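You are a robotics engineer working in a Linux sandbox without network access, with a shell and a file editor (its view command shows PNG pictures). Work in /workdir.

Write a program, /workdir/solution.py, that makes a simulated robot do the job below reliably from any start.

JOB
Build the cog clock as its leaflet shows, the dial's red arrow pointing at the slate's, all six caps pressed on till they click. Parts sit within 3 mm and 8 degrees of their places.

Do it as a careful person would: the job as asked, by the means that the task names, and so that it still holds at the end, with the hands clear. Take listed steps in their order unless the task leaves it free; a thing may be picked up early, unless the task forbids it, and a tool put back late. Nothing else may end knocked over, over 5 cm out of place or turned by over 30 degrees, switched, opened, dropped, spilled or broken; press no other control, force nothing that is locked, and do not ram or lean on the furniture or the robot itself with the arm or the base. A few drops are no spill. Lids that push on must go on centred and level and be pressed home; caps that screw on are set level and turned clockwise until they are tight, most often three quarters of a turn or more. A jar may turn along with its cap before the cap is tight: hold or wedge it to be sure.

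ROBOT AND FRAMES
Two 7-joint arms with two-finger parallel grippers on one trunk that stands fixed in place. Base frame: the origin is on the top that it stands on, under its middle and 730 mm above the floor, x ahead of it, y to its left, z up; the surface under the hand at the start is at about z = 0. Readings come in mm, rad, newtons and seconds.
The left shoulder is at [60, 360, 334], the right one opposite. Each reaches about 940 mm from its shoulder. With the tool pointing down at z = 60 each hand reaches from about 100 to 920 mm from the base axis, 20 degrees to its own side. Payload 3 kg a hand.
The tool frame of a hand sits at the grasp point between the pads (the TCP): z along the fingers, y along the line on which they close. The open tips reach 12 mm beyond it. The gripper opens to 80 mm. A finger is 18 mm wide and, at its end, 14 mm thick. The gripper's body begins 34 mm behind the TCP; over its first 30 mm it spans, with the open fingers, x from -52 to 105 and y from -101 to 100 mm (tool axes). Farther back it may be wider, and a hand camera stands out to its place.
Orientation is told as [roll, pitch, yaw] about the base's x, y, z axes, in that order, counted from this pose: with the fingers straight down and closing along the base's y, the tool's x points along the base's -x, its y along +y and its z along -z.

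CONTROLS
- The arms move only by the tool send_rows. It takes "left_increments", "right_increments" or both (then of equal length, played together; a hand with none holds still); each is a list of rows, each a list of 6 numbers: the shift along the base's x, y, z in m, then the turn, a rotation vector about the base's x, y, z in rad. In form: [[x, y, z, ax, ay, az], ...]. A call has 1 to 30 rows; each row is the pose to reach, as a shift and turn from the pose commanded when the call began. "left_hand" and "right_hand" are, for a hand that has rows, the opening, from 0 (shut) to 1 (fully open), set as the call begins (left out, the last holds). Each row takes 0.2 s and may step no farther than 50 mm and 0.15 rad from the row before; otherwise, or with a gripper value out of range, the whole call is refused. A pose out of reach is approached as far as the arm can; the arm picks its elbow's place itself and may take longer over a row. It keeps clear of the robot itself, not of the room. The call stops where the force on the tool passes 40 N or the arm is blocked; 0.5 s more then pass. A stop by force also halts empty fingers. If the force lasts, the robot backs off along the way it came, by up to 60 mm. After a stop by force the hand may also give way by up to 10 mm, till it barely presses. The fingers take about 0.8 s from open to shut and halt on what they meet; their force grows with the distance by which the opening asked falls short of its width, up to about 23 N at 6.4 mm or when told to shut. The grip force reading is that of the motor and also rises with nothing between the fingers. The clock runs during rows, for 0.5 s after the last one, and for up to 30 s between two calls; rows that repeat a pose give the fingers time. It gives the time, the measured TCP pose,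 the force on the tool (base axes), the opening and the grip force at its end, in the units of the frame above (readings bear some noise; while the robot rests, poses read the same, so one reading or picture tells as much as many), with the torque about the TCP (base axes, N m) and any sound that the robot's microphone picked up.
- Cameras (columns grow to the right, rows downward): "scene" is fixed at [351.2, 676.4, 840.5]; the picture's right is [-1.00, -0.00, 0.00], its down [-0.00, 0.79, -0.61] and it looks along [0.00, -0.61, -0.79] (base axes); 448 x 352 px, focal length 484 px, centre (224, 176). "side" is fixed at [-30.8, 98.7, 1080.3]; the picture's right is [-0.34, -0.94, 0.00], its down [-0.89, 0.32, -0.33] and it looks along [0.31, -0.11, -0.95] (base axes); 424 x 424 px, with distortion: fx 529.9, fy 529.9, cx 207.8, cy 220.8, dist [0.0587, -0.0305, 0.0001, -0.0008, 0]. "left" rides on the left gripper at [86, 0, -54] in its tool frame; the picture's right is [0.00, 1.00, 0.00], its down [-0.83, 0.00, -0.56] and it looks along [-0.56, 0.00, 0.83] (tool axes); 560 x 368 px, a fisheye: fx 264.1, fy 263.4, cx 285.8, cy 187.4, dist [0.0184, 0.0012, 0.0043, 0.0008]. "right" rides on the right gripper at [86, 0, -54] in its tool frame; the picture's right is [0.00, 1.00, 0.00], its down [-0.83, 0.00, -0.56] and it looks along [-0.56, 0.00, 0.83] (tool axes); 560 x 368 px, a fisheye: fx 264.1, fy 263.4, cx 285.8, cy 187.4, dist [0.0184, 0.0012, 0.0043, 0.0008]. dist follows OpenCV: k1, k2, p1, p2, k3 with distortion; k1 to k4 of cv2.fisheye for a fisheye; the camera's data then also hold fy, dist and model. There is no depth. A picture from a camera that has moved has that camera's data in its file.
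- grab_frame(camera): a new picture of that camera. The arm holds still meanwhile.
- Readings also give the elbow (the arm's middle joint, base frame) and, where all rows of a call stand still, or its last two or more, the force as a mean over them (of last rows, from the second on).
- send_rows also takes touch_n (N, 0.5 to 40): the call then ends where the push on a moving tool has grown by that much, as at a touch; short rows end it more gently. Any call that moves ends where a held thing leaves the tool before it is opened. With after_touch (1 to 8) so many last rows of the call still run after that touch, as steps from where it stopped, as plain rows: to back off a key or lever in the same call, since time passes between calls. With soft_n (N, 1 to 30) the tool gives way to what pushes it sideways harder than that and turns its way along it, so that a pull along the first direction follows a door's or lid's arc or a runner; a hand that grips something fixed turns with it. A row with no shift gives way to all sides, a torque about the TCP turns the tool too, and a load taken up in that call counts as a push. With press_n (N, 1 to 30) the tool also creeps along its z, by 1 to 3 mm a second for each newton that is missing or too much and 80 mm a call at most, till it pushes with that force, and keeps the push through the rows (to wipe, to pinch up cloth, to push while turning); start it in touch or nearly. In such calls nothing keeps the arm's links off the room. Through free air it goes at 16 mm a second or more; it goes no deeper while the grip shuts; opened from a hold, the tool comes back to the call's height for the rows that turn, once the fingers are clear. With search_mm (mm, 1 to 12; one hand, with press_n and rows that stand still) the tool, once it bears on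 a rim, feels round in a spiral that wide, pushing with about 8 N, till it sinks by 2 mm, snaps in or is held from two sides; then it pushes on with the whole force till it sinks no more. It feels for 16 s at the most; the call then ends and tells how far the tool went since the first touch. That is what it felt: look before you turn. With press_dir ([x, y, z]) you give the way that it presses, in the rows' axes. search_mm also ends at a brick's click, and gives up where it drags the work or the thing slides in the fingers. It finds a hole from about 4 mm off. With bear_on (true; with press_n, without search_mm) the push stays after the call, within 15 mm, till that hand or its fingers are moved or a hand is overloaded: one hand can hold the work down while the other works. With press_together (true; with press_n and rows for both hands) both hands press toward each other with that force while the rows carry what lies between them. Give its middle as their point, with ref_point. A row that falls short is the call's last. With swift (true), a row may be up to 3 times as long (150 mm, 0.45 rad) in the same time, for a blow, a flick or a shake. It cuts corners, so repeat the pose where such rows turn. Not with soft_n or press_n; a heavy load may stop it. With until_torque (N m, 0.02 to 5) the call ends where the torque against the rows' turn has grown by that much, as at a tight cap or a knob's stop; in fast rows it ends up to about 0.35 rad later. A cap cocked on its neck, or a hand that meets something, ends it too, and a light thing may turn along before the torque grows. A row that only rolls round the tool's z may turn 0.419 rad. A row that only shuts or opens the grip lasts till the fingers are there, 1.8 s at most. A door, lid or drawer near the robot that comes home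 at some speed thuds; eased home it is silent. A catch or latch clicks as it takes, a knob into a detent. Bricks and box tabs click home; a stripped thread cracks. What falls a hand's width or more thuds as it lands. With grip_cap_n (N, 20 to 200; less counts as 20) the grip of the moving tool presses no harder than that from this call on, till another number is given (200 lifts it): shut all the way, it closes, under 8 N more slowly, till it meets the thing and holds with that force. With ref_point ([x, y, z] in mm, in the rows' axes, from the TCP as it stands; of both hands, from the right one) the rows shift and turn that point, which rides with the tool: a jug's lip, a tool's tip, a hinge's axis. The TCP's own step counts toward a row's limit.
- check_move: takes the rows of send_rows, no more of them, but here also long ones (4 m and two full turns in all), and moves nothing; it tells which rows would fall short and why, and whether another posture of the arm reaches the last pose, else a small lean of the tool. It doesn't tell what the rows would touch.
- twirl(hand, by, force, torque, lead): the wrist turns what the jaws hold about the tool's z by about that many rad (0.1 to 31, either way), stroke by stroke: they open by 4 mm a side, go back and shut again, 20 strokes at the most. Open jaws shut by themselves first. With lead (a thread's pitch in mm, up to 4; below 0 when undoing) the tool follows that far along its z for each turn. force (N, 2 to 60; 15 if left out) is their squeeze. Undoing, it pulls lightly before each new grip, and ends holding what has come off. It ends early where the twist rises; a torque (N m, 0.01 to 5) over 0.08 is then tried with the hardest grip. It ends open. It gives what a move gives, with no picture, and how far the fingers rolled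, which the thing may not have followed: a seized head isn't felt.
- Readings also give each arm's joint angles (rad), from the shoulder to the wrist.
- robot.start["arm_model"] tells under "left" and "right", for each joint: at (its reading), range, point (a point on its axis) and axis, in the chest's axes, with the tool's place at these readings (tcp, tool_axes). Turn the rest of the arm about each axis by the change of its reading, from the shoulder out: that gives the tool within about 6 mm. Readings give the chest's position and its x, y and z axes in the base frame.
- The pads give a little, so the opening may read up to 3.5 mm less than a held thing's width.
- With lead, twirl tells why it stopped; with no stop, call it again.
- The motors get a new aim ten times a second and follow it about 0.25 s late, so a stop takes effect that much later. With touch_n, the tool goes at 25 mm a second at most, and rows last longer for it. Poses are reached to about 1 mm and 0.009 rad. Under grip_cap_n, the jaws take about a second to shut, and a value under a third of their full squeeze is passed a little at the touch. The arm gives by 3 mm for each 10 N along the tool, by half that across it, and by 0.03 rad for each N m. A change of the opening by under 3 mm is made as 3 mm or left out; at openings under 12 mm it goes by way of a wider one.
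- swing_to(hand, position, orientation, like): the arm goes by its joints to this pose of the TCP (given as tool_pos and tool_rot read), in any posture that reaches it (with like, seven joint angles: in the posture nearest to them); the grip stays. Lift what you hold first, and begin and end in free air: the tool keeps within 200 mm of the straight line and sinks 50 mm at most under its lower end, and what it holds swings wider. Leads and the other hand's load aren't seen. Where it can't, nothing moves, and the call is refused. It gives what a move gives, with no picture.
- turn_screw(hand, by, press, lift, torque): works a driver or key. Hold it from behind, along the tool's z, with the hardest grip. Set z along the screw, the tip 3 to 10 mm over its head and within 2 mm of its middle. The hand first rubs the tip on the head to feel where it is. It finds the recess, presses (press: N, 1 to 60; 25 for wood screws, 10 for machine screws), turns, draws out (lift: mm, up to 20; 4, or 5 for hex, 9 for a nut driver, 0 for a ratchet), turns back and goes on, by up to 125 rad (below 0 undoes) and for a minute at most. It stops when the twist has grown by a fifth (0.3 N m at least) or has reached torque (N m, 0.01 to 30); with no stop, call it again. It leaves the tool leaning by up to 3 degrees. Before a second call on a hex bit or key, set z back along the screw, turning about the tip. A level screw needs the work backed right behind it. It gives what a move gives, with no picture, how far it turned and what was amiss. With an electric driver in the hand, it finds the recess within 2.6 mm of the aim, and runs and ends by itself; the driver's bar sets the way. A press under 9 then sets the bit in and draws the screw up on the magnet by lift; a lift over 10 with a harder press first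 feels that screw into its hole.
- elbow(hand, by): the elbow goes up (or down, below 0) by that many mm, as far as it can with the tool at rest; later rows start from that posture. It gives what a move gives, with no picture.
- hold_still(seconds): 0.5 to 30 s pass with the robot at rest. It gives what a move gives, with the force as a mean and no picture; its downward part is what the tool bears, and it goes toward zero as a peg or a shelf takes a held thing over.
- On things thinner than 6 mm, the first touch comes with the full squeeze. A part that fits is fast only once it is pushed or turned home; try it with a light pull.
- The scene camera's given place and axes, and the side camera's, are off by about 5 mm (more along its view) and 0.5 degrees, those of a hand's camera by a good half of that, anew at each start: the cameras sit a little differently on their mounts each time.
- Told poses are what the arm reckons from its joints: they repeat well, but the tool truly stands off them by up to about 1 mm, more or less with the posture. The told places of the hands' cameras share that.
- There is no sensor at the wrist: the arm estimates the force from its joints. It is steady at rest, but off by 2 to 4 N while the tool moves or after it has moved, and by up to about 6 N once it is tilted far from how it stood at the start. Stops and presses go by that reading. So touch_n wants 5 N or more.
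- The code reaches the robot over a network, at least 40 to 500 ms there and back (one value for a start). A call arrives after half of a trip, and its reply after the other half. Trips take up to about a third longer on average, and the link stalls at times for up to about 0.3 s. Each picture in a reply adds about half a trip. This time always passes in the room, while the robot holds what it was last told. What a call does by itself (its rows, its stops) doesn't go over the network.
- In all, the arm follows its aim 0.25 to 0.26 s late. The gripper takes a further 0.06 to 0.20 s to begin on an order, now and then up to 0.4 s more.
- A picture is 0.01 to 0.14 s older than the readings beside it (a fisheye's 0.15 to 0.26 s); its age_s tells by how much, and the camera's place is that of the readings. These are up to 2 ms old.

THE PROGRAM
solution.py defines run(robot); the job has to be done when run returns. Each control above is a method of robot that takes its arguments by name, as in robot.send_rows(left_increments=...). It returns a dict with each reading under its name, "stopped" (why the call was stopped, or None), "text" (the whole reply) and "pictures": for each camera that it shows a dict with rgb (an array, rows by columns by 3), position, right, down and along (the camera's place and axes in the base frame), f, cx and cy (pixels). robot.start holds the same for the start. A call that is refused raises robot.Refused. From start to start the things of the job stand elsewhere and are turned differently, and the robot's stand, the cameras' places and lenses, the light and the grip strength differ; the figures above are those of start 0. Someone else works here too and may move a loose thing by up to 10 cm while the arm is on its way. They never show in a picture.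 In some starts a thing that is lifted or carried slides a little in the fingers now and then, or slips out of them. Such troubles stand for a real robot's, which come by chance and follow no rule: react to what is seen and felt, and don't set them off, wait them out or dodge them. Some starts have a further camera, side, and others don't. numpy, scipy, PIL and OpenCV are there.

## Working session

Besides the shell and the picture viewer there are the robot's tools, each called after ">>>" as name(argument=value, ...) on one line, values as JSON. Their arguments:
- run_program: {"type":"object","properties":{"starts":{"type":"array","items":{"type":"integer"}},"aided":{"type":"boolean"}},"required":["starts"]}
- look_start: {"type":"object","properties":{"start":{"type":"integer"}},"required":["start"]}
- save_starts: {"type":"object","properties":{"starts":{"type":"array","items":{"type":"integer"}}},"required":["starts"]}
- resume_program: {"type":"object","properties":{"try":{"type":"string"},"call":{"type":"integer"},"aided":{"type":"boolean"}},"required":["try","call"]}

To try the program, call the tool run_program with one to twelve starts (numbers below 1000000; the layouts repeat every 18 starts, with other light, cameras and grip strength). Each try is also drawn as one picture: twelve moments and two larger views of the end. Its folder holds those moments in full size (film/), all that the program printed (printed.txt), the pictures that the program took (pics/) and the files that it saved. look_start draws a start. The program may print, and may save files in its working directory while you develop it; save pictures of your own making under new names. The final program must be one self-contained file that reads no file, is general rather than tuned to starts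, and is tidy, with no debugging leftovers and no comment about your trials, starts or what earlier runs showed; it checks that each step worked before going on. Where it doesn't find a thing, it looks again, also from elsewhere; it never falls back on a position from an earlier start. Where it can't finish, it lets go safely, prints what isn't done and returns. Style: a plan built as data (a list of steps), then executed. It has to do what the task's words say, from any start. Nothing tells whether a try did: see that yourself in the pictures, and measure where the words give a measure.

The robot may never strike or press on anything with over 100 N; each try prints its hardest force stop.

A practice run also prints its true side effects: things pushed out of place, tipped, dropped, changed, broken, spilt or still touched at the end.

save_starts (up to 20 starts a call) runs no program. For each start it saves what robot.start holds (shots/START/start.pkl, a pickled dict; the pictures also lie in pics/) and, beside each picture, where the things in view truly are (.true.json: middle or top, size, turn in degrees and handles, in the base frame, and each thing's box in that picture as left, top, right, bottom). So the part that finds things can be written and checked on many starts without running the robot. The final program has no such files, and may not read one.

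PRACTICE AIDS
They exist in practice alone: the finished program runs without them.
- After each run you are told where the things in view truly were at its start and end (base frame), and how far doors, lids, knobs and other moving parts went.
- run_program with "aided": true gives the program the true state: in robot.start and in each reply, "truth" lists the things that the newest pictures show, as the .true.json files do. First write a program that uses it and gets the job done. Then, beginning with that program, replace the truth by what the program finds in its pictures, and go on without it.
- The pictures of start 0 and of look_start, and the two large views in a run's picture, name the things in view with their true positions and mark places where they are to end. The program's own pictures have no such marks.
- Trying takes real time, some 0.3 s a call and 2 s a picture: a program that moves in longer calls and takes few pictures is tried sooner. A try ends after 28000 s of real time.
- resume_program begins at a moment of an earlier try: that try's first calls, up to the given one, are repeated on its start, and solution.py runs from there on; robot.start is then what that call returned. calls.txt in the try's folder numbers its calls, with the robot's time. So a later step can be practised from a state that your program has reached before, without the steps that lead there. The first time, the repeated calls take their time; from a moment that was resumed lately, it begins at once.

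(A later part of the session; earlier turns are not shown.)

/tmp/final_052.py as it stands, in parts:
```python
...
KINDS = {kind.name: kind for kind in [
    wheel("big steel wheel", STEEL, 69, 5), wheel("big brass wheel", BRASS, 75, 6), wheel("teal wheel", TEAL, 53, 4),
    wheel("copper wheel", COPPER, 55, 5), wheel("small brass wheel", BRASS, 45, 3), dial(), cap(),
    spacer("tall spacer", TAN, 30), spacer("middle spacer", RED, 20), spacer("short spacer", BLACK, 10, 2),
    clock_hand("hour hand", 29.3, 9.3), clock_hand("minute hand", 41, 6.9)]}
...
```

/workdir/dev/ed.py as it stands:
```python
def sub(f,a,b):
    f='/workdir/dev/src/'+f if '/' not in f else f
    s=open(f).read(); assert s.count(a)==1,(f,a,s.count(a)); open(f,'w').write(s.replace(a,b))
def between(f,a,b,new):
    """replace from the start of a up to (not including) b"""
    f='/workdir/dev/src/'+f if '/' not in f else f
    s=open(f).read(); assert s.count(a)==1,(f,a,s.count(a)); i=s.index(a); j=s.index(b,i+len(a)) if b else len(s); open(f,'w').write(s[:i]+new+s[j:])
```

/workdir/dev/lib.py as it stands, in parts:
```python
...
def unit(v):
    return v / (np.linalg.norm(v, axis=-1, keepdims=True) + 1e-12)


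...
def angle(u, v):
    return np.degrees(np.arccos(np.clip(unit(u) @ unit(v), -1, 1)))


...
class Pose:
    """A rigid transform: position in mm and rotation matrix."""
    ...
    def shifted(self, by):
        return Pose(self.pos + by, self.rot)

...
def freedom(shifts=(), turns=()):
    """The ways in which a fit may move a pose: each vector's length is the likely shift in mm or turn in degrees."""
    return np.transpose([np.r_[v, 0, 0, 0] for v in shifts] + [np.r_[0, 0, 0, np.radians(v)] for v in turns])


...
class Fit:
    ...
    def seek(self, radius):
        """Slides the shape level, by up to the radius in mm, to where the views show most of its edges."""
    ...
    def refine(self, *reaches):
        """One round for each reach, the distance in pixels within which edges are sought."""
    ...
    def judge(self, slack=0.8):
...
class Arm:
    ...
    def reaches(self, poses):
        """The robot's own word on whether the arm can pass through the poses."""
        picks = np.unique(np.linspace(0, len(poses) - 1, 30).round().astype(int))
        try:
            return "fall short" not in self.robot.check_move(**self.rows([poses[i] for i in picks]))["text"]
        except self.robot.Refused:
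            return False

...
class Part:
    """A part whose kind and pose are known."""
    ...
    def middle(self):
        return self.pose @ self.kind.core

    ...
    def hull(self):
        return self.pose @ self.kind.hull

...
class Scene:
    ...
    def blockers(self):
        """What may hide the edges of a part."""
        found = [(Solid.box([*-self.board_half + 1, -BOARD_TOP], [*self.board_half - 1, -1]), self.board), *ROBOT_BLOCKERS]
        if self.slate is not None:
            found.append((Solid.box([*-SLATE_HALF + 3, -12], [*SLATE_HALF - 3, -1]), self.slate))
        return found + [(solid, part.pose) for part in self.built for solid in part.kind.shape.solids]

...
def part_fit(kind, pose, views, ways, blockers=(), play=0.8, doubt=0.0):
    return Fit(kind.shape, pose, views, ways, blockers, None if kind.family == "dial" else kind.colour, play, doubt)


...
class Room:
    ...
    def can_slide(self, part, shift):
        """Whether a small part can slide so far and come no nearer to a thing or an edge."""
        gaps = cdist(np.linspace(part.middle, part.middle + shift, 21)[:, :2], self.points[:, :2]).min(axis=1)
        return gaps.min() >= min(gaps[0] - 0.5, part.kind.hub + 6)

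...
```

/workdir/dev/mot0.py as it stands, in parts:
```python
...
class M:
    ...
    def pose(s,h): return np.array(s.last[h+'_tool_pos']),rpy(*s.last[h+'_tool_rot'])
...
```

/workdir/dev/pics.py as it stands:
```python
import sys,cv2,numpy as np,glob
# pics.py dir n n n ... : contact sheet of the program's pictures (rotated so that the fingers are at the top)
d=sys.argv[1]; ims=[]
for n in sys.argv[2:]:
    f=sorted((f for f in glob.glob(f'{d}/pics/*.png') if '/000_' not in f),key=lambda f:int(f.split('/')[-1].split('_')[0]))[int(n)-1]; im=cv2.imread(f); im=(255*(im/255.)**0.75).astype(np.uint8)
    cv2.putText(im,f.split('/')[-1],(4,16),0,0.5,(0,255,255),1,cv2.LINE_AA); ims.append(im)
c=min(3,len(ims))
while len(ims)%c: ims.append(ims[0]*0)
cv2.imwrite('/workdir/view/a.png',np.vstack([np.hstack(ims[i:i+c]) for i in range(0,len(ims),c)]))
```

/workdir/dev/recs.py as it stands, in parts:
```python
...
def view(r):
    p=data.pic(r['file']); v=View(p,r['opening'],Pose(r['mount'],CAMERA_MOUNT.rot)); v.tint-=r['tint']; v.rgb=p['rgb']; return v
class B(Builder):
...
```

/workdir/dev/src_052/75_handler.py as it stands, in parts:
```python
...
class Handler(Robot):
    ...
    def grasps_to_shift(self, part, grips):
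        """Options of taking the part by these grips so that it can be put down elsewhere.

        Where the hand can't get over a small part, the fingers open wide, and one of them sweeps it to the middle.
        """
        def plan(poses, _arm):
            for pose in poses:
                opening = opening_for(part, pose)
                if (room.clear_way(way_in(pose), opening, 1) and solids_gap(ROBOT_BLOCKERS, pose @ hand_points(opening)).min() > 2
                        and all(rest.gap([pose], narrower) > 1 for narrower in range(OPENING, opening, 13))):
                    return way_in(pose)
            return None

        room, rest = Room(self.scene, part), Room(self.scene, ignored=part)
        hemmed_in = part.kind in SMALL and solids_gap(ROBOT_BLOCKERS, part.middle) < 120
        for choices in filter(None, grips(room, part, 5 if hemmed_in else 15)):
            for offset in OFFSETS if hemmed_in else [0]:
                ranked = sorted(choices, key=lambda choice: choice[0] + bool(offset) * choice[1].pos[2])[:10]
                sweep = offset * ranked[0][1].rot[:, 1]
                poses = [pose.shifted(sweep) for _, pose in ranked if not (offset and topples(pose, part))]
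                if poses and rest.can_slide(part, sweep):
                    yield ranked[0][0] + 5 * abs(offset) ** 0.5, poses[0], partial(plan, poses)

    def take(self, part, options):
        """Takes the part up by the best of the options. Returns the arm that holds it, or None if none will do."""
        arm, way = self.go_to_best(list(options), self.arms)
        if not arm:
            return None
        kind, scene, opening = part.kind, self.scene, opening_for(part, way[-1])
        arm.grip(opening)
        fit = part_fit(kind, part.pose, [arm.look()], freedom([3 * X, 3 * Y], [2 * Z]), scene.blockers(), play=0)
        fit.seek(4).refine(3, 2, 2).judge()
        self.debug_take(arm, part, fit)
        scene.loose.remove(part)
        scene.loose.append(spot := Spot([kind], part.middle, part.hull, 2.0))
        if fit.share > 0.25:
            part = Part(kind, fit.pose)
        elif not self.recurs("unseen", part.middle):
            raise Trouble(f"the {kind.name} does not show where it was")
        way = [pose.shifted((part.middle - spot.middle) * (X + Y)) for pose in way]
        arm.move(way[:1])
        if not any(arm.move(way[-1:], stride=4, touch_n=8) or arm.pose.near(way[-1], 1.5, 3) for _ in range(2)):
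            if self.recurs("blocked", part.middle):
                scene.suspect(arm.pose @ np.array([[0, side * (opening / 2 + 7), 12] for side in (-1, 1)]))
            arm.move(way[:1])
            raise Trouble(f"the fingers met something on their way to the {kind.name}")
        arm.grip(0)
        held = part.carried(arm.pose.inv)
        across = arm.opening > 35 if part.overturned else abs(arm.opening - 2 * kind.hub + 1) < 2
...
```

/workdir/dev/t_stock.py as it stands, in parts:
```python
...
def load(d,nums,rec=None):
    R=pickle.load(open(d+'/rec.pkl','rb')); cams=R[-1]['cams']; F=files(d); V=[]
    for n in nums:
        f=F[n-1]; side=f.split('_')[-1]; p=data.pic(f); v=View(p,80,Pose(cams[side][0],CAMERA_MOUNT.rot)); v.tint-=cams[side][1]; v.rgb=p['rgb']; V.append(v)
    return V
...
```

```bash
cd /workdir && cp /tmp/final_052.py /tmp/sol052.py && python - <<'EOF'
import pickle,sys,numpy as np
sys.path.insert(0,'/tmp')
from sol052 import *
np.set_printoptions(precision=1,suppress=True)
M=pickle.load(open('runs/057_start896/moves.pkl','rb'))
for n,side,q,poses,q2,end in M:
    if 141<=n<=152: print(n,side,[np.round(p[0],1).tolist() for p in (poses[0],poses[-2],poses[-1])],'end',end[0])
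R=pickle.load(open('runs/057_start896/rec.pkl','rb'))
for r in R:
    if r['what']=='take' and r['part'][0]=='tall spacer': print(r['pic'],r['part'][1][0]+r['part'][1][1]@KINDS['tall spacer'].core, r['opening'])
EOF
cat > solution.py <<'EOF'
import numpy as np
from scipy.spatial.transform import Rotation as R
def run(robot):
    s=robot.start; print(s['right_tool_pos'],s['right_tool_rot'],s['right_gripper_width'])
    rot=R.from_euler('xyz',s['right_tool_rot']).as_matrix()@np.diag([-1,1,-1.]); z=rot[:,2]
    def chk(tag,rows):
        t=robot.check_move(right_increments=[[*(np.array(r)/1000),0,0,0] for r in rows])['text']
        print(tag,t[t.index('(row'):][:110].replace('\n',' ') if '(row' in t else t[:100])
    for dx in (0,2,4,6,8):
        d=np.array([dx,0,0])
        chk(f'{dx} coarse',[d+z*k for k in (0,10,20,30)])
        chk(f'{dx} fine',[d+z*k for k in np.linspace(0,30,9)])
    for dy in (-4,-8,-13):
        chk(f'y{dy} fine',[np.array([0,dy,0])+z*k for k in np.linspace(0,30,9)])
    r=robot.send_rows(right_increments=[[0]*6]*4,right_hand=1)
    chk('open coarse',[z*k for k in (0,10,20,30)])
    r=robot.send_rows(right_increments=[[0]*6]*6,right_hand=0.3)
    chk('narrow coarse',[z*k for k in (0,10,20,30)])
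EOF
```

```text
143 right [[230.3, 189.1, 159.9], [185.2, 286.6, 60.2], [185.2, 286.6, 60.2]] end [184.5 286.6  60.4]
152 right [[180.8, 288.1, 65.4], [230.2, 189.3, 160.0], [230.2, 189.3, 160.0]] end [229.6 189.1 159.8]
22 [164.4 300.6   8. ] 52.5
25 [164.3 300.7   8. ] 52.5
32 [164.3 300.8   8. ] 52.5
39 [164.1 300.7   8. ] 52.5
55 [164.3 300.6   8. ] 52.5
62 [164.4 300.7   8. ] 52.5
69 [164.3 300.8   8. ] 52.5
76 [164.4 300.7   8. ] 52.5
92 [164.3 300.6   8. ] 52.5
```

>>> resume_program(try="057_start896", call=146)

```text
start 896: the program ran to its end; ended at 193 s after 17 calls; force stops 0; side effects: none; picture: runs/059_start896/film.png
truly, at the start (base frame, mm): slate plaque middle [365.0, -50.0, 52.0], turned -90.0 degrees; big brass wheel middle [329.0, 142.0, 18.0], turned 49.0 degrees; copper wheel middle [475.0, 158.0, 18.0], turned 64.0 degrees; short spacer middle [251.0, 189.0, 17.0], turned -179.0 degrees; big steel wheel middle [489.0, -385.0, 18.0], turned 74.0 degrees; teal wheel middle [433.0, -224.0, 18.0], turned 37.0 degrees; short spacer middle [177.0, 210.0, 8.0], turned -88.0 degrees; small brass wheel middle [499.0, -15.0, 18.0], turned 72.0 degrees; middle spacer middle [282.0, 330.0, 10.0], turned -108.0 degrees; tall spacer middle [164.0, 300.0, 8.0], turned 88.0 degrees; clock dial middle [335.0, -342.0, 18.0], turned -90.0 degrees; hour hand middle [187.0, -69.0, 16.0], turned -89.0 degrees; minute hand middle [326.0, -467.0, 5.0], turned 172.0 degrees; pearl cap middle [226.0, 61.0, 18.0], turned 10.0 degrees; pearl cap middle [204.0, -168.0, 18.0], turned 23.0 degrees; pearl cap middle [227.0, 132.0, 18.0], turned -58.0 degrees
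truly, at the end (base frame, mm): slate plaque middle [365.0, -50.0, 52.0], turned -90.0 degrees; big brass wheel middle [394.0, 14.0, 30.0], turned 90.0 degrees; copper wheel middle [475.0, 158.0, 18.0], turned 64.0 degrees; short spacer middle [251.0, 189.0, 17.0], turned -179.0 degrees; big steel wheel middle [331.0, -112.0, 30.0], turned 54.0 degrees; teal wheel middle [433.0, -224.0, 18.0], turned 37.0 degrees; short spacer middle [177.0, 210.0, 8.0], turned -88.0 degrees; small brass wheel middle [499.0, -15.0, 18.0], turned 72.0 degrees; middle spacer middle [282.0, 330.0, 10.0], turned -108.0 degrees; tall spacer middle [164.0, 300.0, 8.0], turned 88.0 degrees; clock dial middle [335.0, -342.0, 18.0], turned -90.0 degrees; hour hand middle [187.0, -69.0, 16.0], turned -89.0 degrees; minute hand middle [326.0, -467.0, 5.0], turned 172.0 degrees; pearl cap middle [226.0, 61.0, 18.0], turned 10.0 degrees; pearl cap middle [204.0, -168.0, 18.0], turned 23.0 degrees; pearl cap middle [227.0, 132.0, 18.0], turned -58.0 degrees
[185.4, 286.2, 45.2] [-0.001, -0.524, 3.094] 52.5
0 coarse every row is in reach
0 fine every row is in reach
2 coarse every row is in reach
2 fine every row is in reach
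4 coarse every row is in reach
4 fine every row is in reach
6 coarse every row is in reach
6 fine every row is in reach
8 coarse every row is in reach
8 fine every row is in reach
y-4 fine every row is in reach
y-8 fine every row is in reach
y-13 fine every row is in reach
open coarse every row is in reach
narrow coarse every row is in reach
```

```bash
cd /workdir && cat dev/recs.py; cat dev/src/55_recognition.py; sed -n '/^class Fit/,$p' dev/src/30_vision.py
```

```text
import sys,os; os.environ['OMP_NUM_THREADS']=os.environ['OPENBLAS_NUM_THREADS']='1'; sys.path.insert(0,'/workdir/dev')
import pickle,glob,numpy as np,lib,data
from lib import *
cv2.setNumThreads(1)
def files(d): return sorted((f[:-4] for f in glob.glob(f'{d}/pics/*.png') if '/000_' not in f),key=lambda f:int(f.split('/')[-1].split('_')[0]))
def load(d):
    R=pickle.load(open(d+'/rec.pkl','rb')); F=files(d)
    for r in R:
        r['file']=F[r['pic']-1] if r['pic']<=len(F) else None
        r['slate']=Pose(*r['slate']); r['seated']=[Part(KINDS[k],Pose(*p)) for k,p in r['seated']]
        r['load']=r['load'] and Part(KINDS[r['load'][0]],Pose(*r['load'][1])); r['step']=Step(*r['step']); r['dir']=d
        for k in('end','at'):
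            if k in r: r[k]=Pose(*r[k])
    return R
def view(r):
    p=data.pic(r['file']); v=View(p,r['opening'],Pose(r['mount'],CAMERA_MOUNT.rot)); v.tint-=r['tint']; v.rgb=p['rgb']; return v
class B(Builder):
    def __init__(s,r):
        s.scene=Scene.__new__(Scene); s.scene.slate=r['slate']; s.scene.seated=r['seated']; s.scene.loose=[]; s.scene.board=Pose([340,0,12]); s.scene.board_half=np.array([165.,370])
    def debug_slate(s,v,f): s.sf=f
    def debug_load(s,a,v,f,g): s.firm,s.slid=f,g
class A:
    def __init__(s,r): s.load=r['load']


# ---------------------------------------------------------------- telling parts and their poses


def resting_turns(kind):
    """The rotations at which the round body of a part may rest on level ground."""
    if kind in DISCS:
        yaws = np.arange(0, kind.period, 12) if kind.family == "wheel" else [0]
        return [turn(Z, yaw) @ turn(X, flip) for yaw in yaws for flip in (0, 180)]
    lying = [turn(Z, yaw) @ turn(X, 90) for yaw in range(0, 360 if kind.family == "cap" else 180, 20)]
    return [np.eye(3), *lying] + [turn(X, 180)] * (kind.family == "cap")


def settled(kind, rot, middle, ground):
    """The pose at which a part, turned so and with its hub over the middle, touches the ground."""
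    pose = Pose(middle - rot @ kind.core, rot)
    hull = pose @ kind.hull
    return pose.shifted(Z * np.max(ground(hull) - hull[:, 2]))


def part_fit(kind, pose, views, ways, blockers=(), play=0.8, doubt=0.0):
    return Fit(kind.shape, pose, views, ways, blockers, None if kind.family == "dial" else kind.colour, play, doubt)


def body_fits(scene, kind, spot, views):
    """The best fits of a part without its blade: flat on each level nearby, or leaning on a step between two."""
    middle = spot.middle
    around = middle + np.c_[np.vstack([circle(kind.reach + 6), circle(spot.spread)]), np.zeros(48)]
    levels, uphill = np.unique(scene.ground(around)), (around - middle).T @ scene.ground(around)
    body = replace(kind, shape=hub(kind.hub, kind.height), hull=drum(kind.hub, 0, kind.height)) if kind.family == "hand" else kind
    flat = [(settled(body, rot, middle, lambda _: level), FLAT, 0.02 * (rot[2, 2] < 0.9))
            for level in levels for rot in resting_turns(kind)]
    leans = [turn(np.cross(uphill, Z), degrees) for degrees in ((10, 20) if kind in DISCS else (15, 30, 45)) if len(levels) > 1]
    leaning = [(settled(body, lean @ rot, middle, lambda _: level), FREE, 0.05)
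               for level in levels[:-1] for lean in leans for rot in resting_turns(kind) if rot[2, 2] > 0 or kind in SMALL]
    fits = [part_fit(body, pose, views, ways, scene.blockers(), doubt=doubt).seek(spot.spread)
            for pose, ways, doubt in flat + leaning]
    return best((fit.refine(4, 3, 3, 2).judge() for fit in best(fits, 12)), 4)


def spun_fits(kind, fit):
    """The best fits of a dial or hand among all its turns about the axis that a fit has found."""
    flips = [np.eye(3)] + [turn(X, 180)] * (kind.family == "hand")
    poses = [fit.pose.turned(fit.pose.rot @ turn(Z, yaw) @ flip @ fit.pose.rot.T, fit.pose @ kind.core)
             for yaw in range(0, 360, 6) for flip in flips]
    fits = best((part_fit(kind, pose, fit.views[-1:], fit.ways, fit.blockers).judge(2.5) for pose in poses), 3)
    return [part_fit(kind, spun.pose, fit.views, fit.ways, fit.blockers, doubt=fit.doubt).refine(5, 4, 3, 2).judge()
            for spun in fits]


def convincing(kind, fit):
    return fit.share > (0.27 if kind.colour.dark else 0.38)


def recognise(scene, kinds, spot, views):
    """The loose part that the views show at the spot, or None."""
    found = []
    for kind in scene.unseated(kinds):
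        fits = body_fits(scene, kind, spot, views)
        if kind.period == 360:
            fits = [spun for fit in fits[:2] for spun in spun_fits(kind, fit)]
        fits += [part_fit(kind, fit.pose, views, FREE, fit.blockers, doubt=0.05).refine(5, 4, 3, 3, 2, 2).judge()
                 for fit in best(fits, 3)]
        for fit in fits:
            part = Part(kind, fit.pose)
            apart = all(np.linalg.norm(part.middle - other.middle) > 8 for other in scene.built)
            sunk = np.max(scene.ground(part.hull, -4) - part.hull[:, 2], initial=0)
            if convincing(kind, fit) and apart and sunk < 4:
                found.append((fit.net, part.carried(Pose(sunk * Z))))
    return max(found, key=lambda entry: entry[0])[1].head_up() if found else None


class Fit:
    """A shape that is moved, within its freedom, till its edges lie on edges in the views.

    Each view may stand off its told place by the play. Net tells how well the views bear the pose out,
    and share is the part of the outline that was found.
    """

    def __init__(self, shape, pose, views, ways=FREE, blockers=(), colour=None, play=0.0, doubt=0.0):
        self.shape, self.pose, self.views, self.ways = shape, pose, views, ways
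        self.blockers, self.colour, self.play, self.doubt = blockers, colour, play, doubt
        self.moved = np.zeros(ways.shape[1] + 3 * len(views))
        self.net = self.share = 0.0

    def traces(self):
        nudges = self.play * self.moved[self.ways.shape[1]:].reshape(-1, 3)
        traces = [Trace(self.shape, self.pose.shifted(nudge), view, self.blockers, self.colour)
                  for view, nudge in zip(self.views, nudges)]
        return {i: trace for i, trace in enumerate(traces) if trace.count}

    def seek(self, radius):
        """Slides the shape level, by up to the radius in mm, to where the views show most of its edges."""
        steps = np.arange(-radius, radius + 1.0)
        shifts = np.array([(x, y, 0) for x, y in product(steps, steps)])
        score = np.zeros((len(steps), len(steps)), np.float32)
        for trace in self.traces().values():
            middle = trace.points.mean(axis=0)
            _, belief = trace.evidence(trace.view.project(middle + shifts) - trace.view.project(middle), cv2.INTER_LINEAR)
            own = np.float32(trace.net(belief, self.doubt)).reshape(score.shape)
            score += 0.3 * own + 0.7 * cv2.dilate(own, None)
        self.pose, self.net = self.pose.shifted(shifts[score.argmax()]), score.max()
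        return self

    def refine(self, *reaches):
        """One round for each reach, the distance in pixels within which edges are sought."""
        for reach in reaches:
            traces, pivot = self.traces(), self.pose @ self.shape.points.mean(axis=0)
            if not traces:
                break
            slope = np.vstack([t.scale[:, None] * np.c_[np.c_[t.across, np.cross(t.points - pivot, t.across)] @ self.ways,
                               np.kron(np.eye(len(self.views))[i], self.play * t.across)] for i, t in traces.items()])
            offset, trust = np.hstack([trace.matches(reach) for trace in traces.values()])
            trust = trust * np.hstack([t.length * np.where(t.firm, 1, 0.4) for t in traces.values()]) / 8
            step = np.zeros_like(self.moved)
            for width in (reach, reach / 2, reach / 4):
                weight = trust / (1 + ((offset - slope @ step) / width) ** 2)
                stiffness = np.eye(len(step)) + slope.T @ (slope * weight[:, None])
                step = np.linalg.solve(stiffness, slope.T @ (weight * offset) - self.moved)
            self.moved = self.moved + step
            change = self.ways @ step[:self.ways.shape[1]]
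            self.pose = self.pose.turned(Rotation.from_rotvec(change[3:]).as_matrix(), pivot).shifted(change[:3])
        return self

    def judge(self, slack=0.8):
        net = found = sought = 0.0
        for trace in self.traces().values():
            offset, trust = trace.matches(max(2.5, 2 * slack))
            match = trust * np.exp(-0.5 * (offset / slack) ** 2)
            net += trace.net(match, self.doubt)
            found += trace.length[trace.firm] @ match[trace.firm]
            sought += trace.length[trace.firm].sum()
        self.net, self.share = net, found / (sought + 5)
        return self


def best(fits, count):
    return sorted(fits, key=lambda fit: -fit.net)[:count]


def best_fit(fits, *reaches):
    return best((fit.refine(*reaches).judge() for fit in fits), 1)[0]


def pad_shape(opening):
    """The edges of the dark finger pads that stand out in the hand's own pictures."""
    shape = Shape(1.0)
    for side in (-1, 1):
        tip, heel, far = (PAD_CORNERS + Y * opening / 2) * [1, side, 1]
        inward = -side * Y
        shape.edge(heel + Z, tip - Z, X, inward, Shape.PAINT)
        shape.edge(heel + 1.3 * inward - X, far + X, -Z, inward, Shape.PAINT)
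        shape.edge(tip + inward, tip + 6 * inward, X, -Z, Shape.PAINT)
        shape.edge(far + inward, far + 5 * inward, -Z, X, Shape.PAINT)
    return shape


def find_mount(picture, opening):
    """Where the camera truly sits on its hand, judged by where it sees the finger pads."""
    view, pads = View(picture, opening), pad_shape(opening)
    view.blockers = []
    guesses = [view.tool @ Pose(CAMERA_MOUNT.rot @ offset) for offset in product((-4, 0, 4), (-4, 0, 4), (-4, 4))]
    fit = best_fit([Fit(pads, guess, [view], freedom(20 * np.eye(3))) for guess in guesses], 8, 6, 4, 3, 2, 2)
    return CAMERA_MOUNT.shifted(-(view.tool.inv @ fit.pose).pos)


def commonest_tint(tints):
    """The densest cluster among the redder half of these tints."""
    centre = np.median(tints[tints[:, 0] > np.median(tints[:, 0])], axis=0)
    for _ in range(5):
        centre = tints[np.linalg.norm(tints - centre, axis=1) < 0.05].mean(axis=0)
    return centre
```

```bash
cd /workdir && python dev/pics.py runs/057_start896 20 21 22 && cat dev/t_picks.py | head -40; cat dev/draw.py
```

```text
from t_reach import *
import glob
def first(b,room,opts):
    best=[]
    for arm in b.arms if opts else ():
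        arm.aim=GATES[arm.side]; arm.opening=80; c=strain(arm,room,[o[1] for o in opts])+[o[0] for o in opts]; n=0
        for i in np.argsort(c):
            if not np.isfinite(c[i]) or n>30: break
            w=opts[i][2](arm)
            if w and np.isfinite(strain(arm,room,[*w,w[-1].shifted(25*Z)])).all():
                n+=1; q=arm.linkage.solve(w[:1])[0][0]
                if next(ways_up(arm,room,w[0],q),None): best.append(f"{arm.side[0]} c{c[i]:.0f} n{n} j1 {q[0]:.1f}"); break
        else: n=-n
        if not best or best[-1][0]!=arm.side[0]: best.append(f"{arm.side[0]} - n{n}")
    return ' | '.join(best)
def job(a):
    s,name,pose=a; b,sc,spots=setup(s); part=Part(KINDS[name],Pose(*pose)); sc.loose=[part]; t=time.time()
    return f"{s} {name} {part.middle} "+first(b,Room(sc),list(b.grasps_to_shift(part,steady_holds)))+f" {time.time()-t:.0f}s"
if __name__=='__main__':
    from multiprocessing import Pool
    J={}
    for d in glob.glob('/workdir/runs/02[5-9]_*')+glob.glob('/workdir/runs/03*'):
        if not os.path.exists(d+'/rec.pkl'): continue
        s=int(d.split('start')[1])%18
        for r in pickle.load(open(d+'/rec.pkl','rb')):
            if r['what']=='take' and r['part'][1][0][0]<115: J[s,*np.round(r['part'][1][0][:2]/20)]=(s,*r['part'])
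    for t in Pool(2).imap(job,[J[k] for k in sorted(J)]): print(t)
import numpy as np, cv2
import lib
def overlay(view,rgb,items,centre,half,zoom=None,blockers=(),size=280,text=None,gamma=0.7):
    """items: [(shape,pose,colour)], crop about world point centre with half-width in mm"""
    c=view.project(centre); h=max(12,half*view.focal[0]/np.linalg.norm(centre-view.pose.pos)); z=size/(2*h)
    M=np.array([[-z,0,size/2+c[0]*z],[0,-z,size/2+c[1]*z]])
    im=cv2.warpAffine((255*(rgb/255.)**gamma).astype(np.uint8),M,(size,size),flags=cv2.INTER_CUBIC)
    for shape,pose,col in items:
        t=lib.Trace(shape,pose,view,blockers)
        if t.count:
            for p in view.project(t.points)@M[:,:2].T+M[:,2]: cv2.circle(im,(int(p[0]*16),int(p[1]*16)),14,col,-1,cv2.LINE_AA,4)
    if text:
        for i,l in enumerate(text.split('\n')): cv2.putText(im,l,(2,12+13*i),0,0.42,(255,255,0),1,cv2.LINE_AA)
    return im
def grid(ims,path,cols=6):
    ims=list(ims)
    while len(ims)%cols: ims.append(np.zeros_like(ims[0]))
    cv2.imwrite(path,np.vstack([np.hstack(ims[i:i+cols]) for i in range(0,len(ims),cols)])[...,::-1])
```

View /workdir/view/a.png

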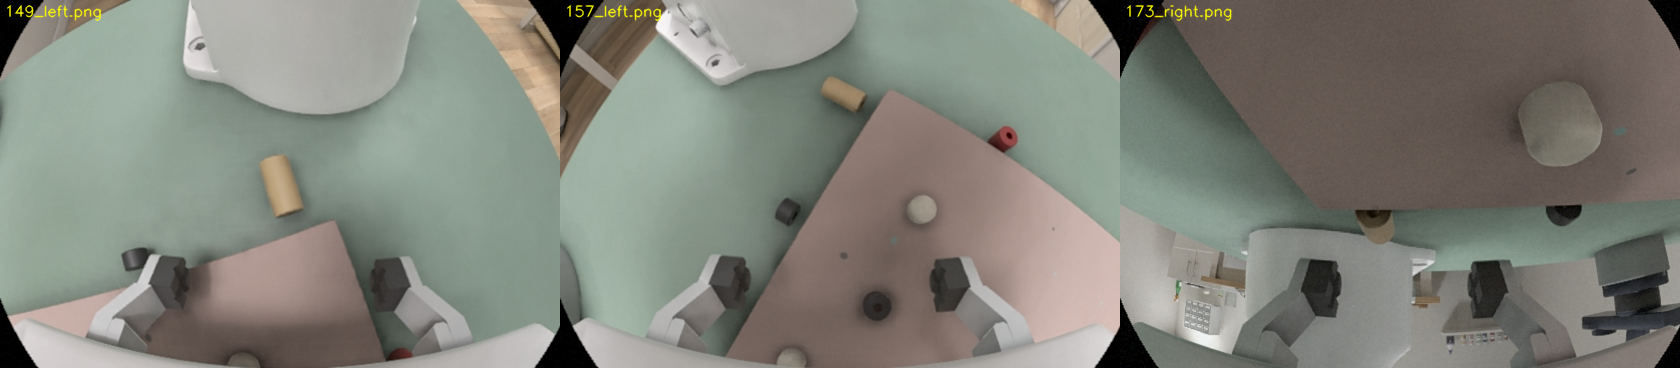

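```bash
cd /workdir && cat dev/lib.py | head -20; cat > dev/t_pre.py <<'EOF'
from recs import *
def job(d):
    out=[]
    try: R=load(d)
    except Exception as e: return out
    for r in R:
        if r['what']!='take' or not r['file'] or 'board' not in r: continue
        kind=KINDS[r['part'][0]]; part=Part(kind,Pose(*r['part'][1]))
        m=lambda p:p@((kind.hull.min(0)+kind.hull.max(0))/2)
        T=[t for t in r['truth'] if kind.name in t['name'] and np.linalg.norm(m(part.pose)-t['centre'])<8]
        v=view(r); el=90-angle(v.pose.pos-part.middle,Z)
        if not T and el>28: continue
        b=B(r); b.scene.board=Pose(*r['board'][0]); b.scene.board_half=r['board'][1]
        res=[]
        for sz in (0.001,1,2):
            f=part_fit(kind,part.pose,[v],freedom([3*X,3*Y,sz*Z],[2*Z]),b.scene.blockers(),play=0).seek(4).refine(3,2,2).judge()
            res.append((np.linalg.norm((m(f.pose)-(T[0]['centre'] if T else m(part.pose)))[:2]),f.share,(f.pose.pos-part.pose.pos)[2]))
        out.append((d,r['pic'],kind.name,el,bool(T),np.linalg.norm((m(part.pose)-T[0]['centre'])[:2]) if T else 0,res))
    return out
if __name__=='__main__':
    from multiprocessing import Pool
    D=[d for d in sorted(glob.glob('/workdir/runs/0[345]*')) if os.path.exists(d+'/rec.pkl')]
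    O=sum(Pool(2).map(job,D),[])
    for name,sel in (('truth steep',lambda o:o[4] and o[3]>28),('truth low',lambda o:o[4] and o[3]<=28),('no truth low',lambda o:not o[4])):
        S=[o for o in O if sel(o)]
        if S:
            A=np.array([o[6] for o in S]); print(name,len(S),'before',np.round(np.mean([o[5] for o in S]),2),'mean',A[:,:,0].mean(0).round(2),'p95',np.percentile(A[:,:,0],95,axis=0).round(2),'max',A[:,:,0].max(0).round(1),'share',A[:,:,1].mean(0).round(2),'|dz|',abs(A[:,:,2]).mean(0).round(2))
    for o in O:
        if o[6][0][0]>3.5 or o[6][1][0]>3.5: print(o[0][-14:],o[1:3],round(o[3]),o[4],np.round(o[6],1).tolist())
EOF
cd dev && timeout 550 python t_pre.py
```

```text
from contextlib import suppress
from dataclasses import dataclass, replace
from functools import cache, cached_property, partial
from itertools import chain, compress, islice, product

import cv2
import numpy as np
from scipy.spatial.distance import cdist
from scipy.spatial.transform import Rotation
from scipy.stats import siegelslopes


class Stuck(Exception):
    """The job can't be finished."""


class Trouble(Exception):
    """A step did not go as planned, and may be tried again."""


truth steep 168 before 1.26 mean [1.31 1.26 1.26] p95 [2.06 1.99 1.95] max [2.6 2.5 2.5] share [0.66 0.67 0.68] |dz| [0.   0.23 0.46]
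truth low 29 before 1.22 mean [1.27 1.27 1.29] p95 [2.26 2.01 2.19] max [4.2 3.  3.2] share [0.65 0.67 0.68] |dz| [0.   0.25 0.28]
no truth low 24 before 0.0 mean [2.51 2.28 2.21] p95 [4.68 4.44 4.4 ] max [4.8 4.6 4.6] share [0.54 0.54 0.54] |dz| [0.   0.14 0.18]
uns/035_start7 (59, 'middle spacer') 15 False [[3.6, 0.5, -0.0], [2.3, 0.6, -0.4], [1.9, 0.6, -0.5]]
uns/036_start7 (43, 'dial') 15 True [[4.2, 0.4, -0.0], [1.9, 0.7, -1.9], [2.2, 0.7, -2.1]]
s/057_start896 (22, 'tall spacer') 19 False [[4.7, 0.4, 0.0], [4.6, 0.4, 0.1], [4.6, 0.4, 0.1]]
s/057_start896 (25, 'tall spacer') 19 False [[4.2, 0.4, -0.0], [4.2, 0.4, -0.0], [4.3, 0.4, -0.0]]
s/057_start896 (32, 'tall spacer') 19 False [[3.8, 0.5, 0.0], [3.0, 0.5, 0.3], [2.7, 0.5, 0.4]]
s/057_start896 (39, 'tall spacer') 19 False [[4.1, 0.4, 0.0], [3.7, 0.4, 0.1], [3.6, 0.4, 0.2]]
s/057_start896 (55, 'tall spacer') 19 False [[4.5, 0.5, 0.0], [3.7, 0.5, 0.3], [3.4, 0.5, 0.4]]
s/057_start896 (62, 'tall spacer') 19 False [[4.8, 0.4, 0.0], [4.3, 0.4, 0.1], [4.2, 0.4, 0.2]]
s/057_start896 (69, 'tall spacer') 19 False [[4.6, 0.5, 0.0], [4.5, 0.5, 0.0], [4.4, 0.5, 0.0]]
s/057_start896 (76, 'tall spacer') 19 False [[4.1, 0.4, 0.0], [3.8, 0.4, 0.1], [3.6, 0.4, 0.2]]
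s/057_start896 (92, 'tall spacer') 19 False [[3.8, 0.4, 0.0], [3.1, 0.4, 0.2], [2.9, 0.4, 0.3]]
```

```bash
cd /workdir && cat > /tmp/e.py <<'EOF'
from ed import *
sub('75_handler.py','freedom([3 * X, 3 * Y], [2 * Z]), scene.blockers(), play=0)','freedom([3 * X, 3 * Y, Z], [2 * Z]), scene.blockers(), play=0)')
sub('75_handler.py','''        way = [pose.shifted((part.middle - spot.middle) * (X + Y)) for pose in way]
''','''        amended = [pose.shifted((part.middle - spot.middle) * (X + Y)) for pose in way]
        way = amended if arm.reaches(amended) else way
''')
EOF
PYTHONPATH=/workdir/dev python /tmp/e.py; python dev/pics.py runs/052_start896 114 115 116 117 118 119; sed -n 966,1002p runs/052_start896/calls.txt | tr '\n' ';'
```

```text
966 1191.5 s grab_frame;967 1196.1 s check_move;968 1196.3 s check_move;969 1197.9 s send_rows;970 1199.4 s swing_to;971 1199.6 s check_move;972 1199.8 s check_move;973 1199.9 s check_move;974 1200.1 s check_move;975 1200.3 s check_move;976 1200.5 s check_move;977 1200.6 s check_move;978 1200.8 s check_move;979 1201.0 s check_move;980 1201.2 s check_move;981 1201.3 s check_move;982 1201.5 s check_move;983 1201.6 s check_move;984 1201.9 s check_move;985 1202.0 s check_move;986 1202.2 s check_move;987 1202.4 s check_move;988 1202.6 s check_move;989 1202.7 s check_move;990 1202.9 s check_move;991 1203.1 s check_move;992 1209.8 s check_move;993 1210.0 s check_move;994 1210.2 s check_move;995 1210.3 s check_move;996 1211.5 s swing_to;997 1211.7 s check_move;998 1213.7 s send_rows;999 1214.8 s send_rows;1000 1216.0 s send_rows;1001 1216.2 s grab_frame;1002 1217.3 s send_rows;
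```

View /workdir/view/a.png

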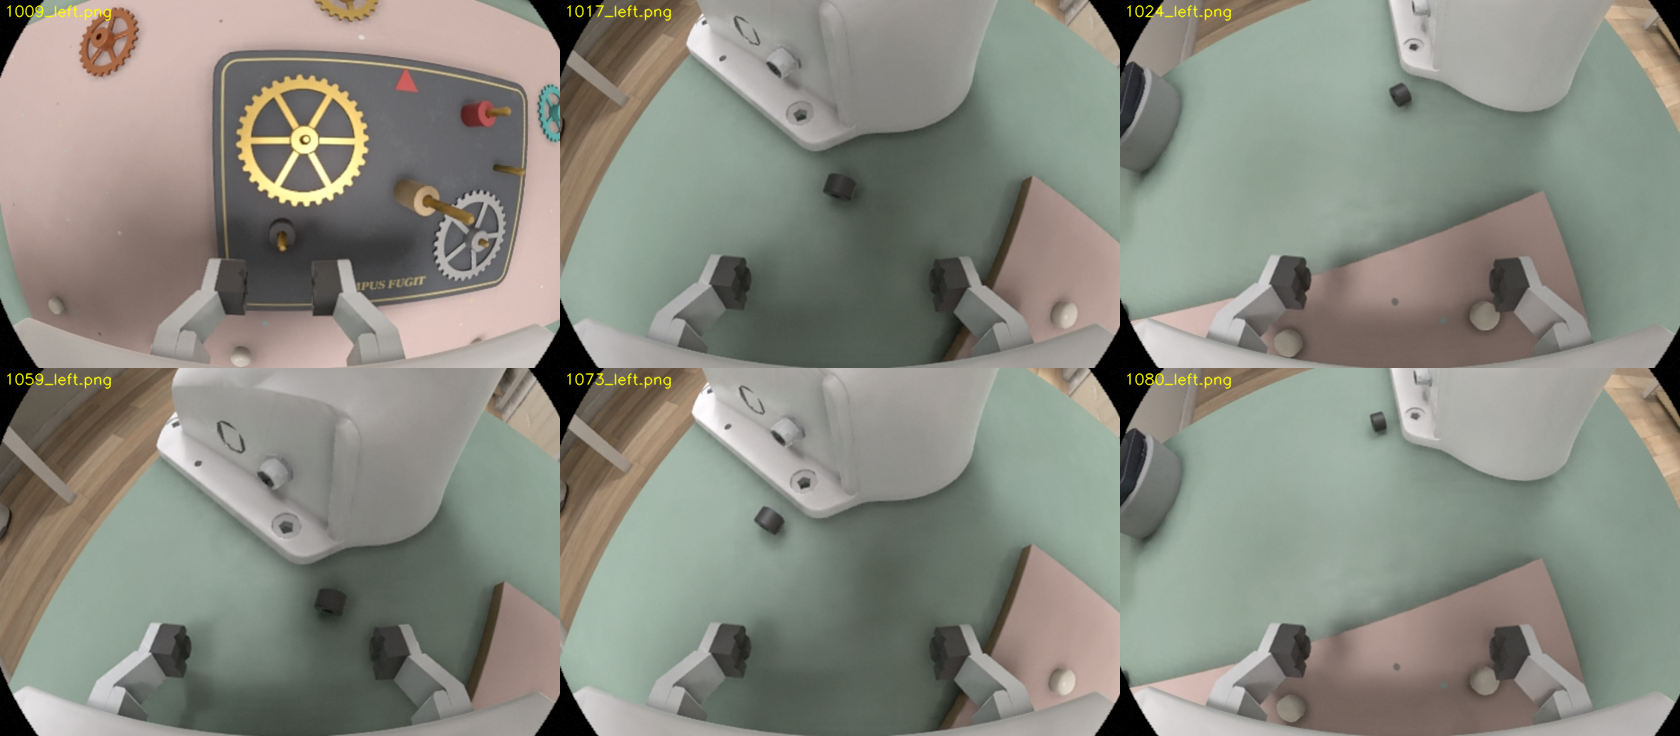

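```bash
cd /workdir && sed -n 1001,1008p runs/052_start896/calls.txt | tr '\n' ';'; cat > solution.py <<'EOF'
import numpy as np
def run(robot):
    s=robot.start; print(s['left_tool_pos'],s['left_tool_rot'],s['left_gripper_width'])
    def look():
        r=robot.grab_frame(camera='left'); print([(t['centre'],t['yaw'],t.get('tilt')) for t in r['truth'] if 'short' in t['name']][:2],r['left_gripper_width'])
    look()
    w=s['left_gripper_width']
    for k,o in enumerate(np.arange(w-4,12,-4)):
        robot.send_rows(left_increments=[[0]*6]*3,left_hand=o/80)
        if k%3==2: look()
    robot.send_rows(left_increments=[[0]*6]*3,left_hand=0); look()
EOF
```

```text
1001 1216.2 s grab_frame;1002 1217.3 s send_rows;1003 1219.8 s send_rows;1004 1221.8 s send_rows;1005 1223.7 s send_rows;1006 1224.7 s send_rows;1007 1226.0 s send_rows;1008 1228.0 s send_rows;
```

>>> resume_program(try="052_start896", call=1003, aided=true)

```text
start 896: the program crashed; ended at 1220 s after 1 calls; force stops 1, the hardest at 40 N; side effects: none; picture: runs/060_start896/film.png
truly, at the start (base frame, mm): slate plaque middle [365.0, -50.0, 52.0], turned -90.0 degrees; big brass wheel middle [329.0, 142.0, 18.0], turned 49.0 degrees; copper wheel middle [475.0, 158.0, 18.0], turned 64.0 degrees; short spacer middle [251.0, 189.0, 17.0], turned -179.0 degrees; big steel wheel middle [489.0, -385.0, 18.0], turned 74.0 degrees; teal wheel middle [433.0, -224.0, 18.0], turned 37.0 degrees; short spacer middle [177.0, 210.0, 8.0], turned -88.0 degrees; small brass wheel middle [499.0, -15.0, 18.0], turned 72.0 degrees; middle spacer middle [282.0, 330.0, 10.0], turned -108.0 degrees; tall spacer middle [164.0, 300.0, 8.0], turned 88.0 degrees; clock dial middle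 [335.0, -342.0, 18.0], turned -90.0 degrees; hour hand middle [187.0, -69.0, 16.0], turned -89.0 degrees; minute hand middle [326.0, -467.0, 5.0], turned 172.0 degrees; pearl cap middle [226.0, 61.0, 18.0], turned 10.0 degrees; pearl cap middle [204.0, -168.0, 18.0], turned 23.0 degrees; pearl cap middle [227.0, 132.0, 18.0], turned -58.0 degrees
truly, at the end (base frame, mm): slate plaque middle [365.0, -49.0, 52.0], turned -90.0 degrees; big brass wheel middle [394.0, 15.0, 30.0], turned 90.0 degrees; copper wheel middle [475.0, 158.0, 18.0], turned 64.0 degrees; short spacer middle [341.0, 27.0, 29.0], turned 47.0 degrees; big steel wheel middle [331.0, -111.0, 30.0], turned -18.0 degrees; teal wheel middle [436.0, -222.0, 18.0], turned 43.0 degrees; short spacer middle [91.0, 254.0, 8.0], turned -168.0 degrees; small brass wheel middle [499.0, -15.0, 18.0], turned 72.0 degrees; middle spacer middle [417.0, -99.0, 34.0], turned -100.0 degrees; tall spacer middle [365.0, -49.0, 39.0], turned 1.0 degrees; clock dial middle [335.0, -342.0, 18.0], turned -90.0 degrees; hour hand middle [187.0, -69.0, 16.0], turned -89.0 degrees; minute hand middle [326.0, -467.0, 5.0], turned 172.0 degrees; pearl cap middle [226.0, 61.0, 18.0], turned 10.0 degrees; pearl cap middle [204.0, -168.0, 18.0], turned 23.0 degrees; pearl cap middle [227.0, 132.0, 18.0], turned -58.0 degrees
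[70.4, 235.3, 19.3] [0.0, 0.979, -1.051] 79.2
Traceback (most recent call last):
  File "solution.py", line 6, in run
    look()
    ~~~~^^
  File "solution.py", line 5, in look
    r=robot.grab_frame(camera='left'); print([(t['centre'],t['yaw'],t.get('tilt')) for t in r['truth'] if 'short' in t['name']][:2],r['left_gripper_width'])
                                                                                                                                    ~^^^^^^^^^^^^^^^^^^^^^^
KeyError: 'left_gripper_width'
```

```bash
cd /workdir && sed -i "s/,r\['left_gripper_width'\])$/)/" solution.py && echo "    print(robot.hold_still(seconds=0.5)['left_gripper_width'])" >> solution.py && cat solution.py
```

```text
import numpy as np
def run(robot):
    s=robot.start; print(s['left_tool_pos'],s['left_tool_rot'],s['left_gripper_width'])
    def look():
        r=robot.grab_frame(camera='left'); print([(t['centre'],t['yaw'],t.get('tilt')) for t in r['truth'] if 'short' in t['name']][:2])
    look()
    w=s['left_gripper_width']
    for k,o in enumerate(np.arange(w-4,12,-4)):
        robot.send_rows(left_increments=[[0]*6]*3,left_hand=o/80)
        if k%3==2: look()
    robot.send_rows(left_increments=[[0]*6]*3,left_hand=0); look()
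    print(robot.hold_still(seconds=0.5)['left_gripper_width'])
```

>>> resume_program(try="052_start896", call=1003, aided=true)

```text
start 896: the program ran to its end; ended at 1247 s after 25 calls; force stops 0; side effects: none; picture: runs/061_start896/film.png
truly, at the start (base frame, mm): slate plaque middle [365.0, -50.0, 52.0], turned -90.0 degrees; big brass wheel middle [329.0, 142.0, 18.0], turned 49.0 degrees; copper wheel middle [475.0, 158.0, 18.0], turned 64.0 degrees; short spacer middle [251.0, 189.0, 17.0], turned -179.0 degrees; big steel wheel middle [489.0, -385.0, 18.0], turned 74.0 degrees; teal wheel middle [433.0, -224.0, 18.0], turned 37.0 degrees; short spacer middle [177.0, 210.0, 8.0], turned -88.0 degrees; small brass wheel middle [499.0, -15.0, 18.0], turned 72.0 degrees; middle spacer middle [282.0, 330.0, 10.0], turned -108.0 degrees; tall spacer middle [164.0, 300.0, 8.0], turned 88.0 degrees; clock dial middle [335.0, -342.0, 18.0], turned -90.0 degrees; hour hand middle [187.0, -69.0, 16.0], turned -89.0 degrees; minute hand middle [326.0, -467.0, 5.0], turned 172.0 degrees; pearl cap middle [226.0, 61.0, 18.0], turned 10.0 degrees; pearl cap middle [204.0, -168.0, 18.0], turned 23.0 degrees; pearl cap middle [227.0, 132.0, 18.0], turned -58.0 degrees
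truly, at the end (base frame, mm): slate plaque middle [365.0, -49.0, 52.0], turned -90.0 degrees; big brass wheel middle [394.0, 15.0, 30.0], turned 90.0 degrees; copper wheel middle [475.0, 158.0, 18.0], turned 64.0 degrees; short spacer middle [341.0, 27.0, 29.0], turned 47.0 degrees; big steel wheel middle [331.0, -111.0, 30.0], turned -18.0 degrees; teal wheel middle [436.0, -222.0, 18.0], turned 43.0 degrees; short spacer middle [42.0, 258.0, 8.0], turned 159.0 degrees; small brass wheel middle [499.0, -15.0, 18.0], turned 72.0 degrees; middle spacer middle [417.0, -99.0, 34.0], turned -100.0 degrees; tall spacer middle [365.0, -49.0, 39.0], turned 1.0 degrees; clock dial middle [335.0, -342.0, 18.0], turned -90.0 degrees; hour hand middle [187.0, -69.0, 16.0], turned -89.0 degrees; minute hand middle [326.0, -467.0, 5.0], turned 172.0 degrees; pearl cap middle [226.0, 61.0, 18.0], turned 10.0 degrees; pearl cap middle [204.0, -168.0, 18.0], turned 23.0 degrees; pearl cap middle [227.0, 132.0, 18.0], turned -58.0 degrees
[70.4, 235.3, 19.3] [0.0, 0.979, -1.051] 79.2
[([341.0, 27.0, 29.0], 47.0, 0), ([91.0, 254.0, 8.0], -168.0, 90)]
[([341.0, 27.0, 29.0], 47.0, 0), ([64.0, 247.0, 8.0], 13.0, 90)]
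[([341.0, 27.0, 29.0], 47.0, 0), ([64.0, 247.0, 8.0], 13.0, 90)]
[([341.0, 27.0, 29.0], 47.0, 0), ([64.0, 247.0, 8.0], 13.0, 90)]
[([341.0, 27.0, 29.0], 47.0, 0), ([64.0, 247.0, 8.0], 13.0, 90)]
[([341.0, 27.0, 29.0], 47.0, 0), ([64.0, 247.0, 8.0], 13.0, 90)]
[([341.0, 27.0, 29.0], 47.0, 0), ([42.0, 258.0, 8.0], 159.0, 90)]
0.0
```

```bash
cd /workdir && cat > /tmp/e.py <<'EOF'
from ed import *
sub('75_handler.py','''        Where the hand can't get over a small part, the fingers open wide, and one of them sweeps it to the middle.
''','''        Where the hand can't get over a small part, the fingers open wide, and one of them sweeps it to the middle.
        A part that lies askew to that sweep tends to roll out of the fingers.
''')
sub('75_handler.py','''                if poses and rest.can_slide(part, sweep):
                    yield ranked[0][0] + 5 * abs(offset) ** 0.5, poses[0], partial(plan, poses)
''','''                if poses and rest.can_slide(part, sweep):
                    drift = abs(sweep @ part.pose.axis) * np.linalg.norm(np.cross(unit(sweep), part.pose.axis))
                    yield ranked[0][0] + 5 * abs(offset) ** 0.5 + 10 * drift, poses[0], partial(plan, poses)
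''')
EOF
PYTHONPATH=/workdir/dev python /tmp/e.py; python dev/build.py dev/dbg.py; python -c "import ast;ast.parse(open('solution.py').read())"; rm -f log.txt
```

```text
(no output)
```

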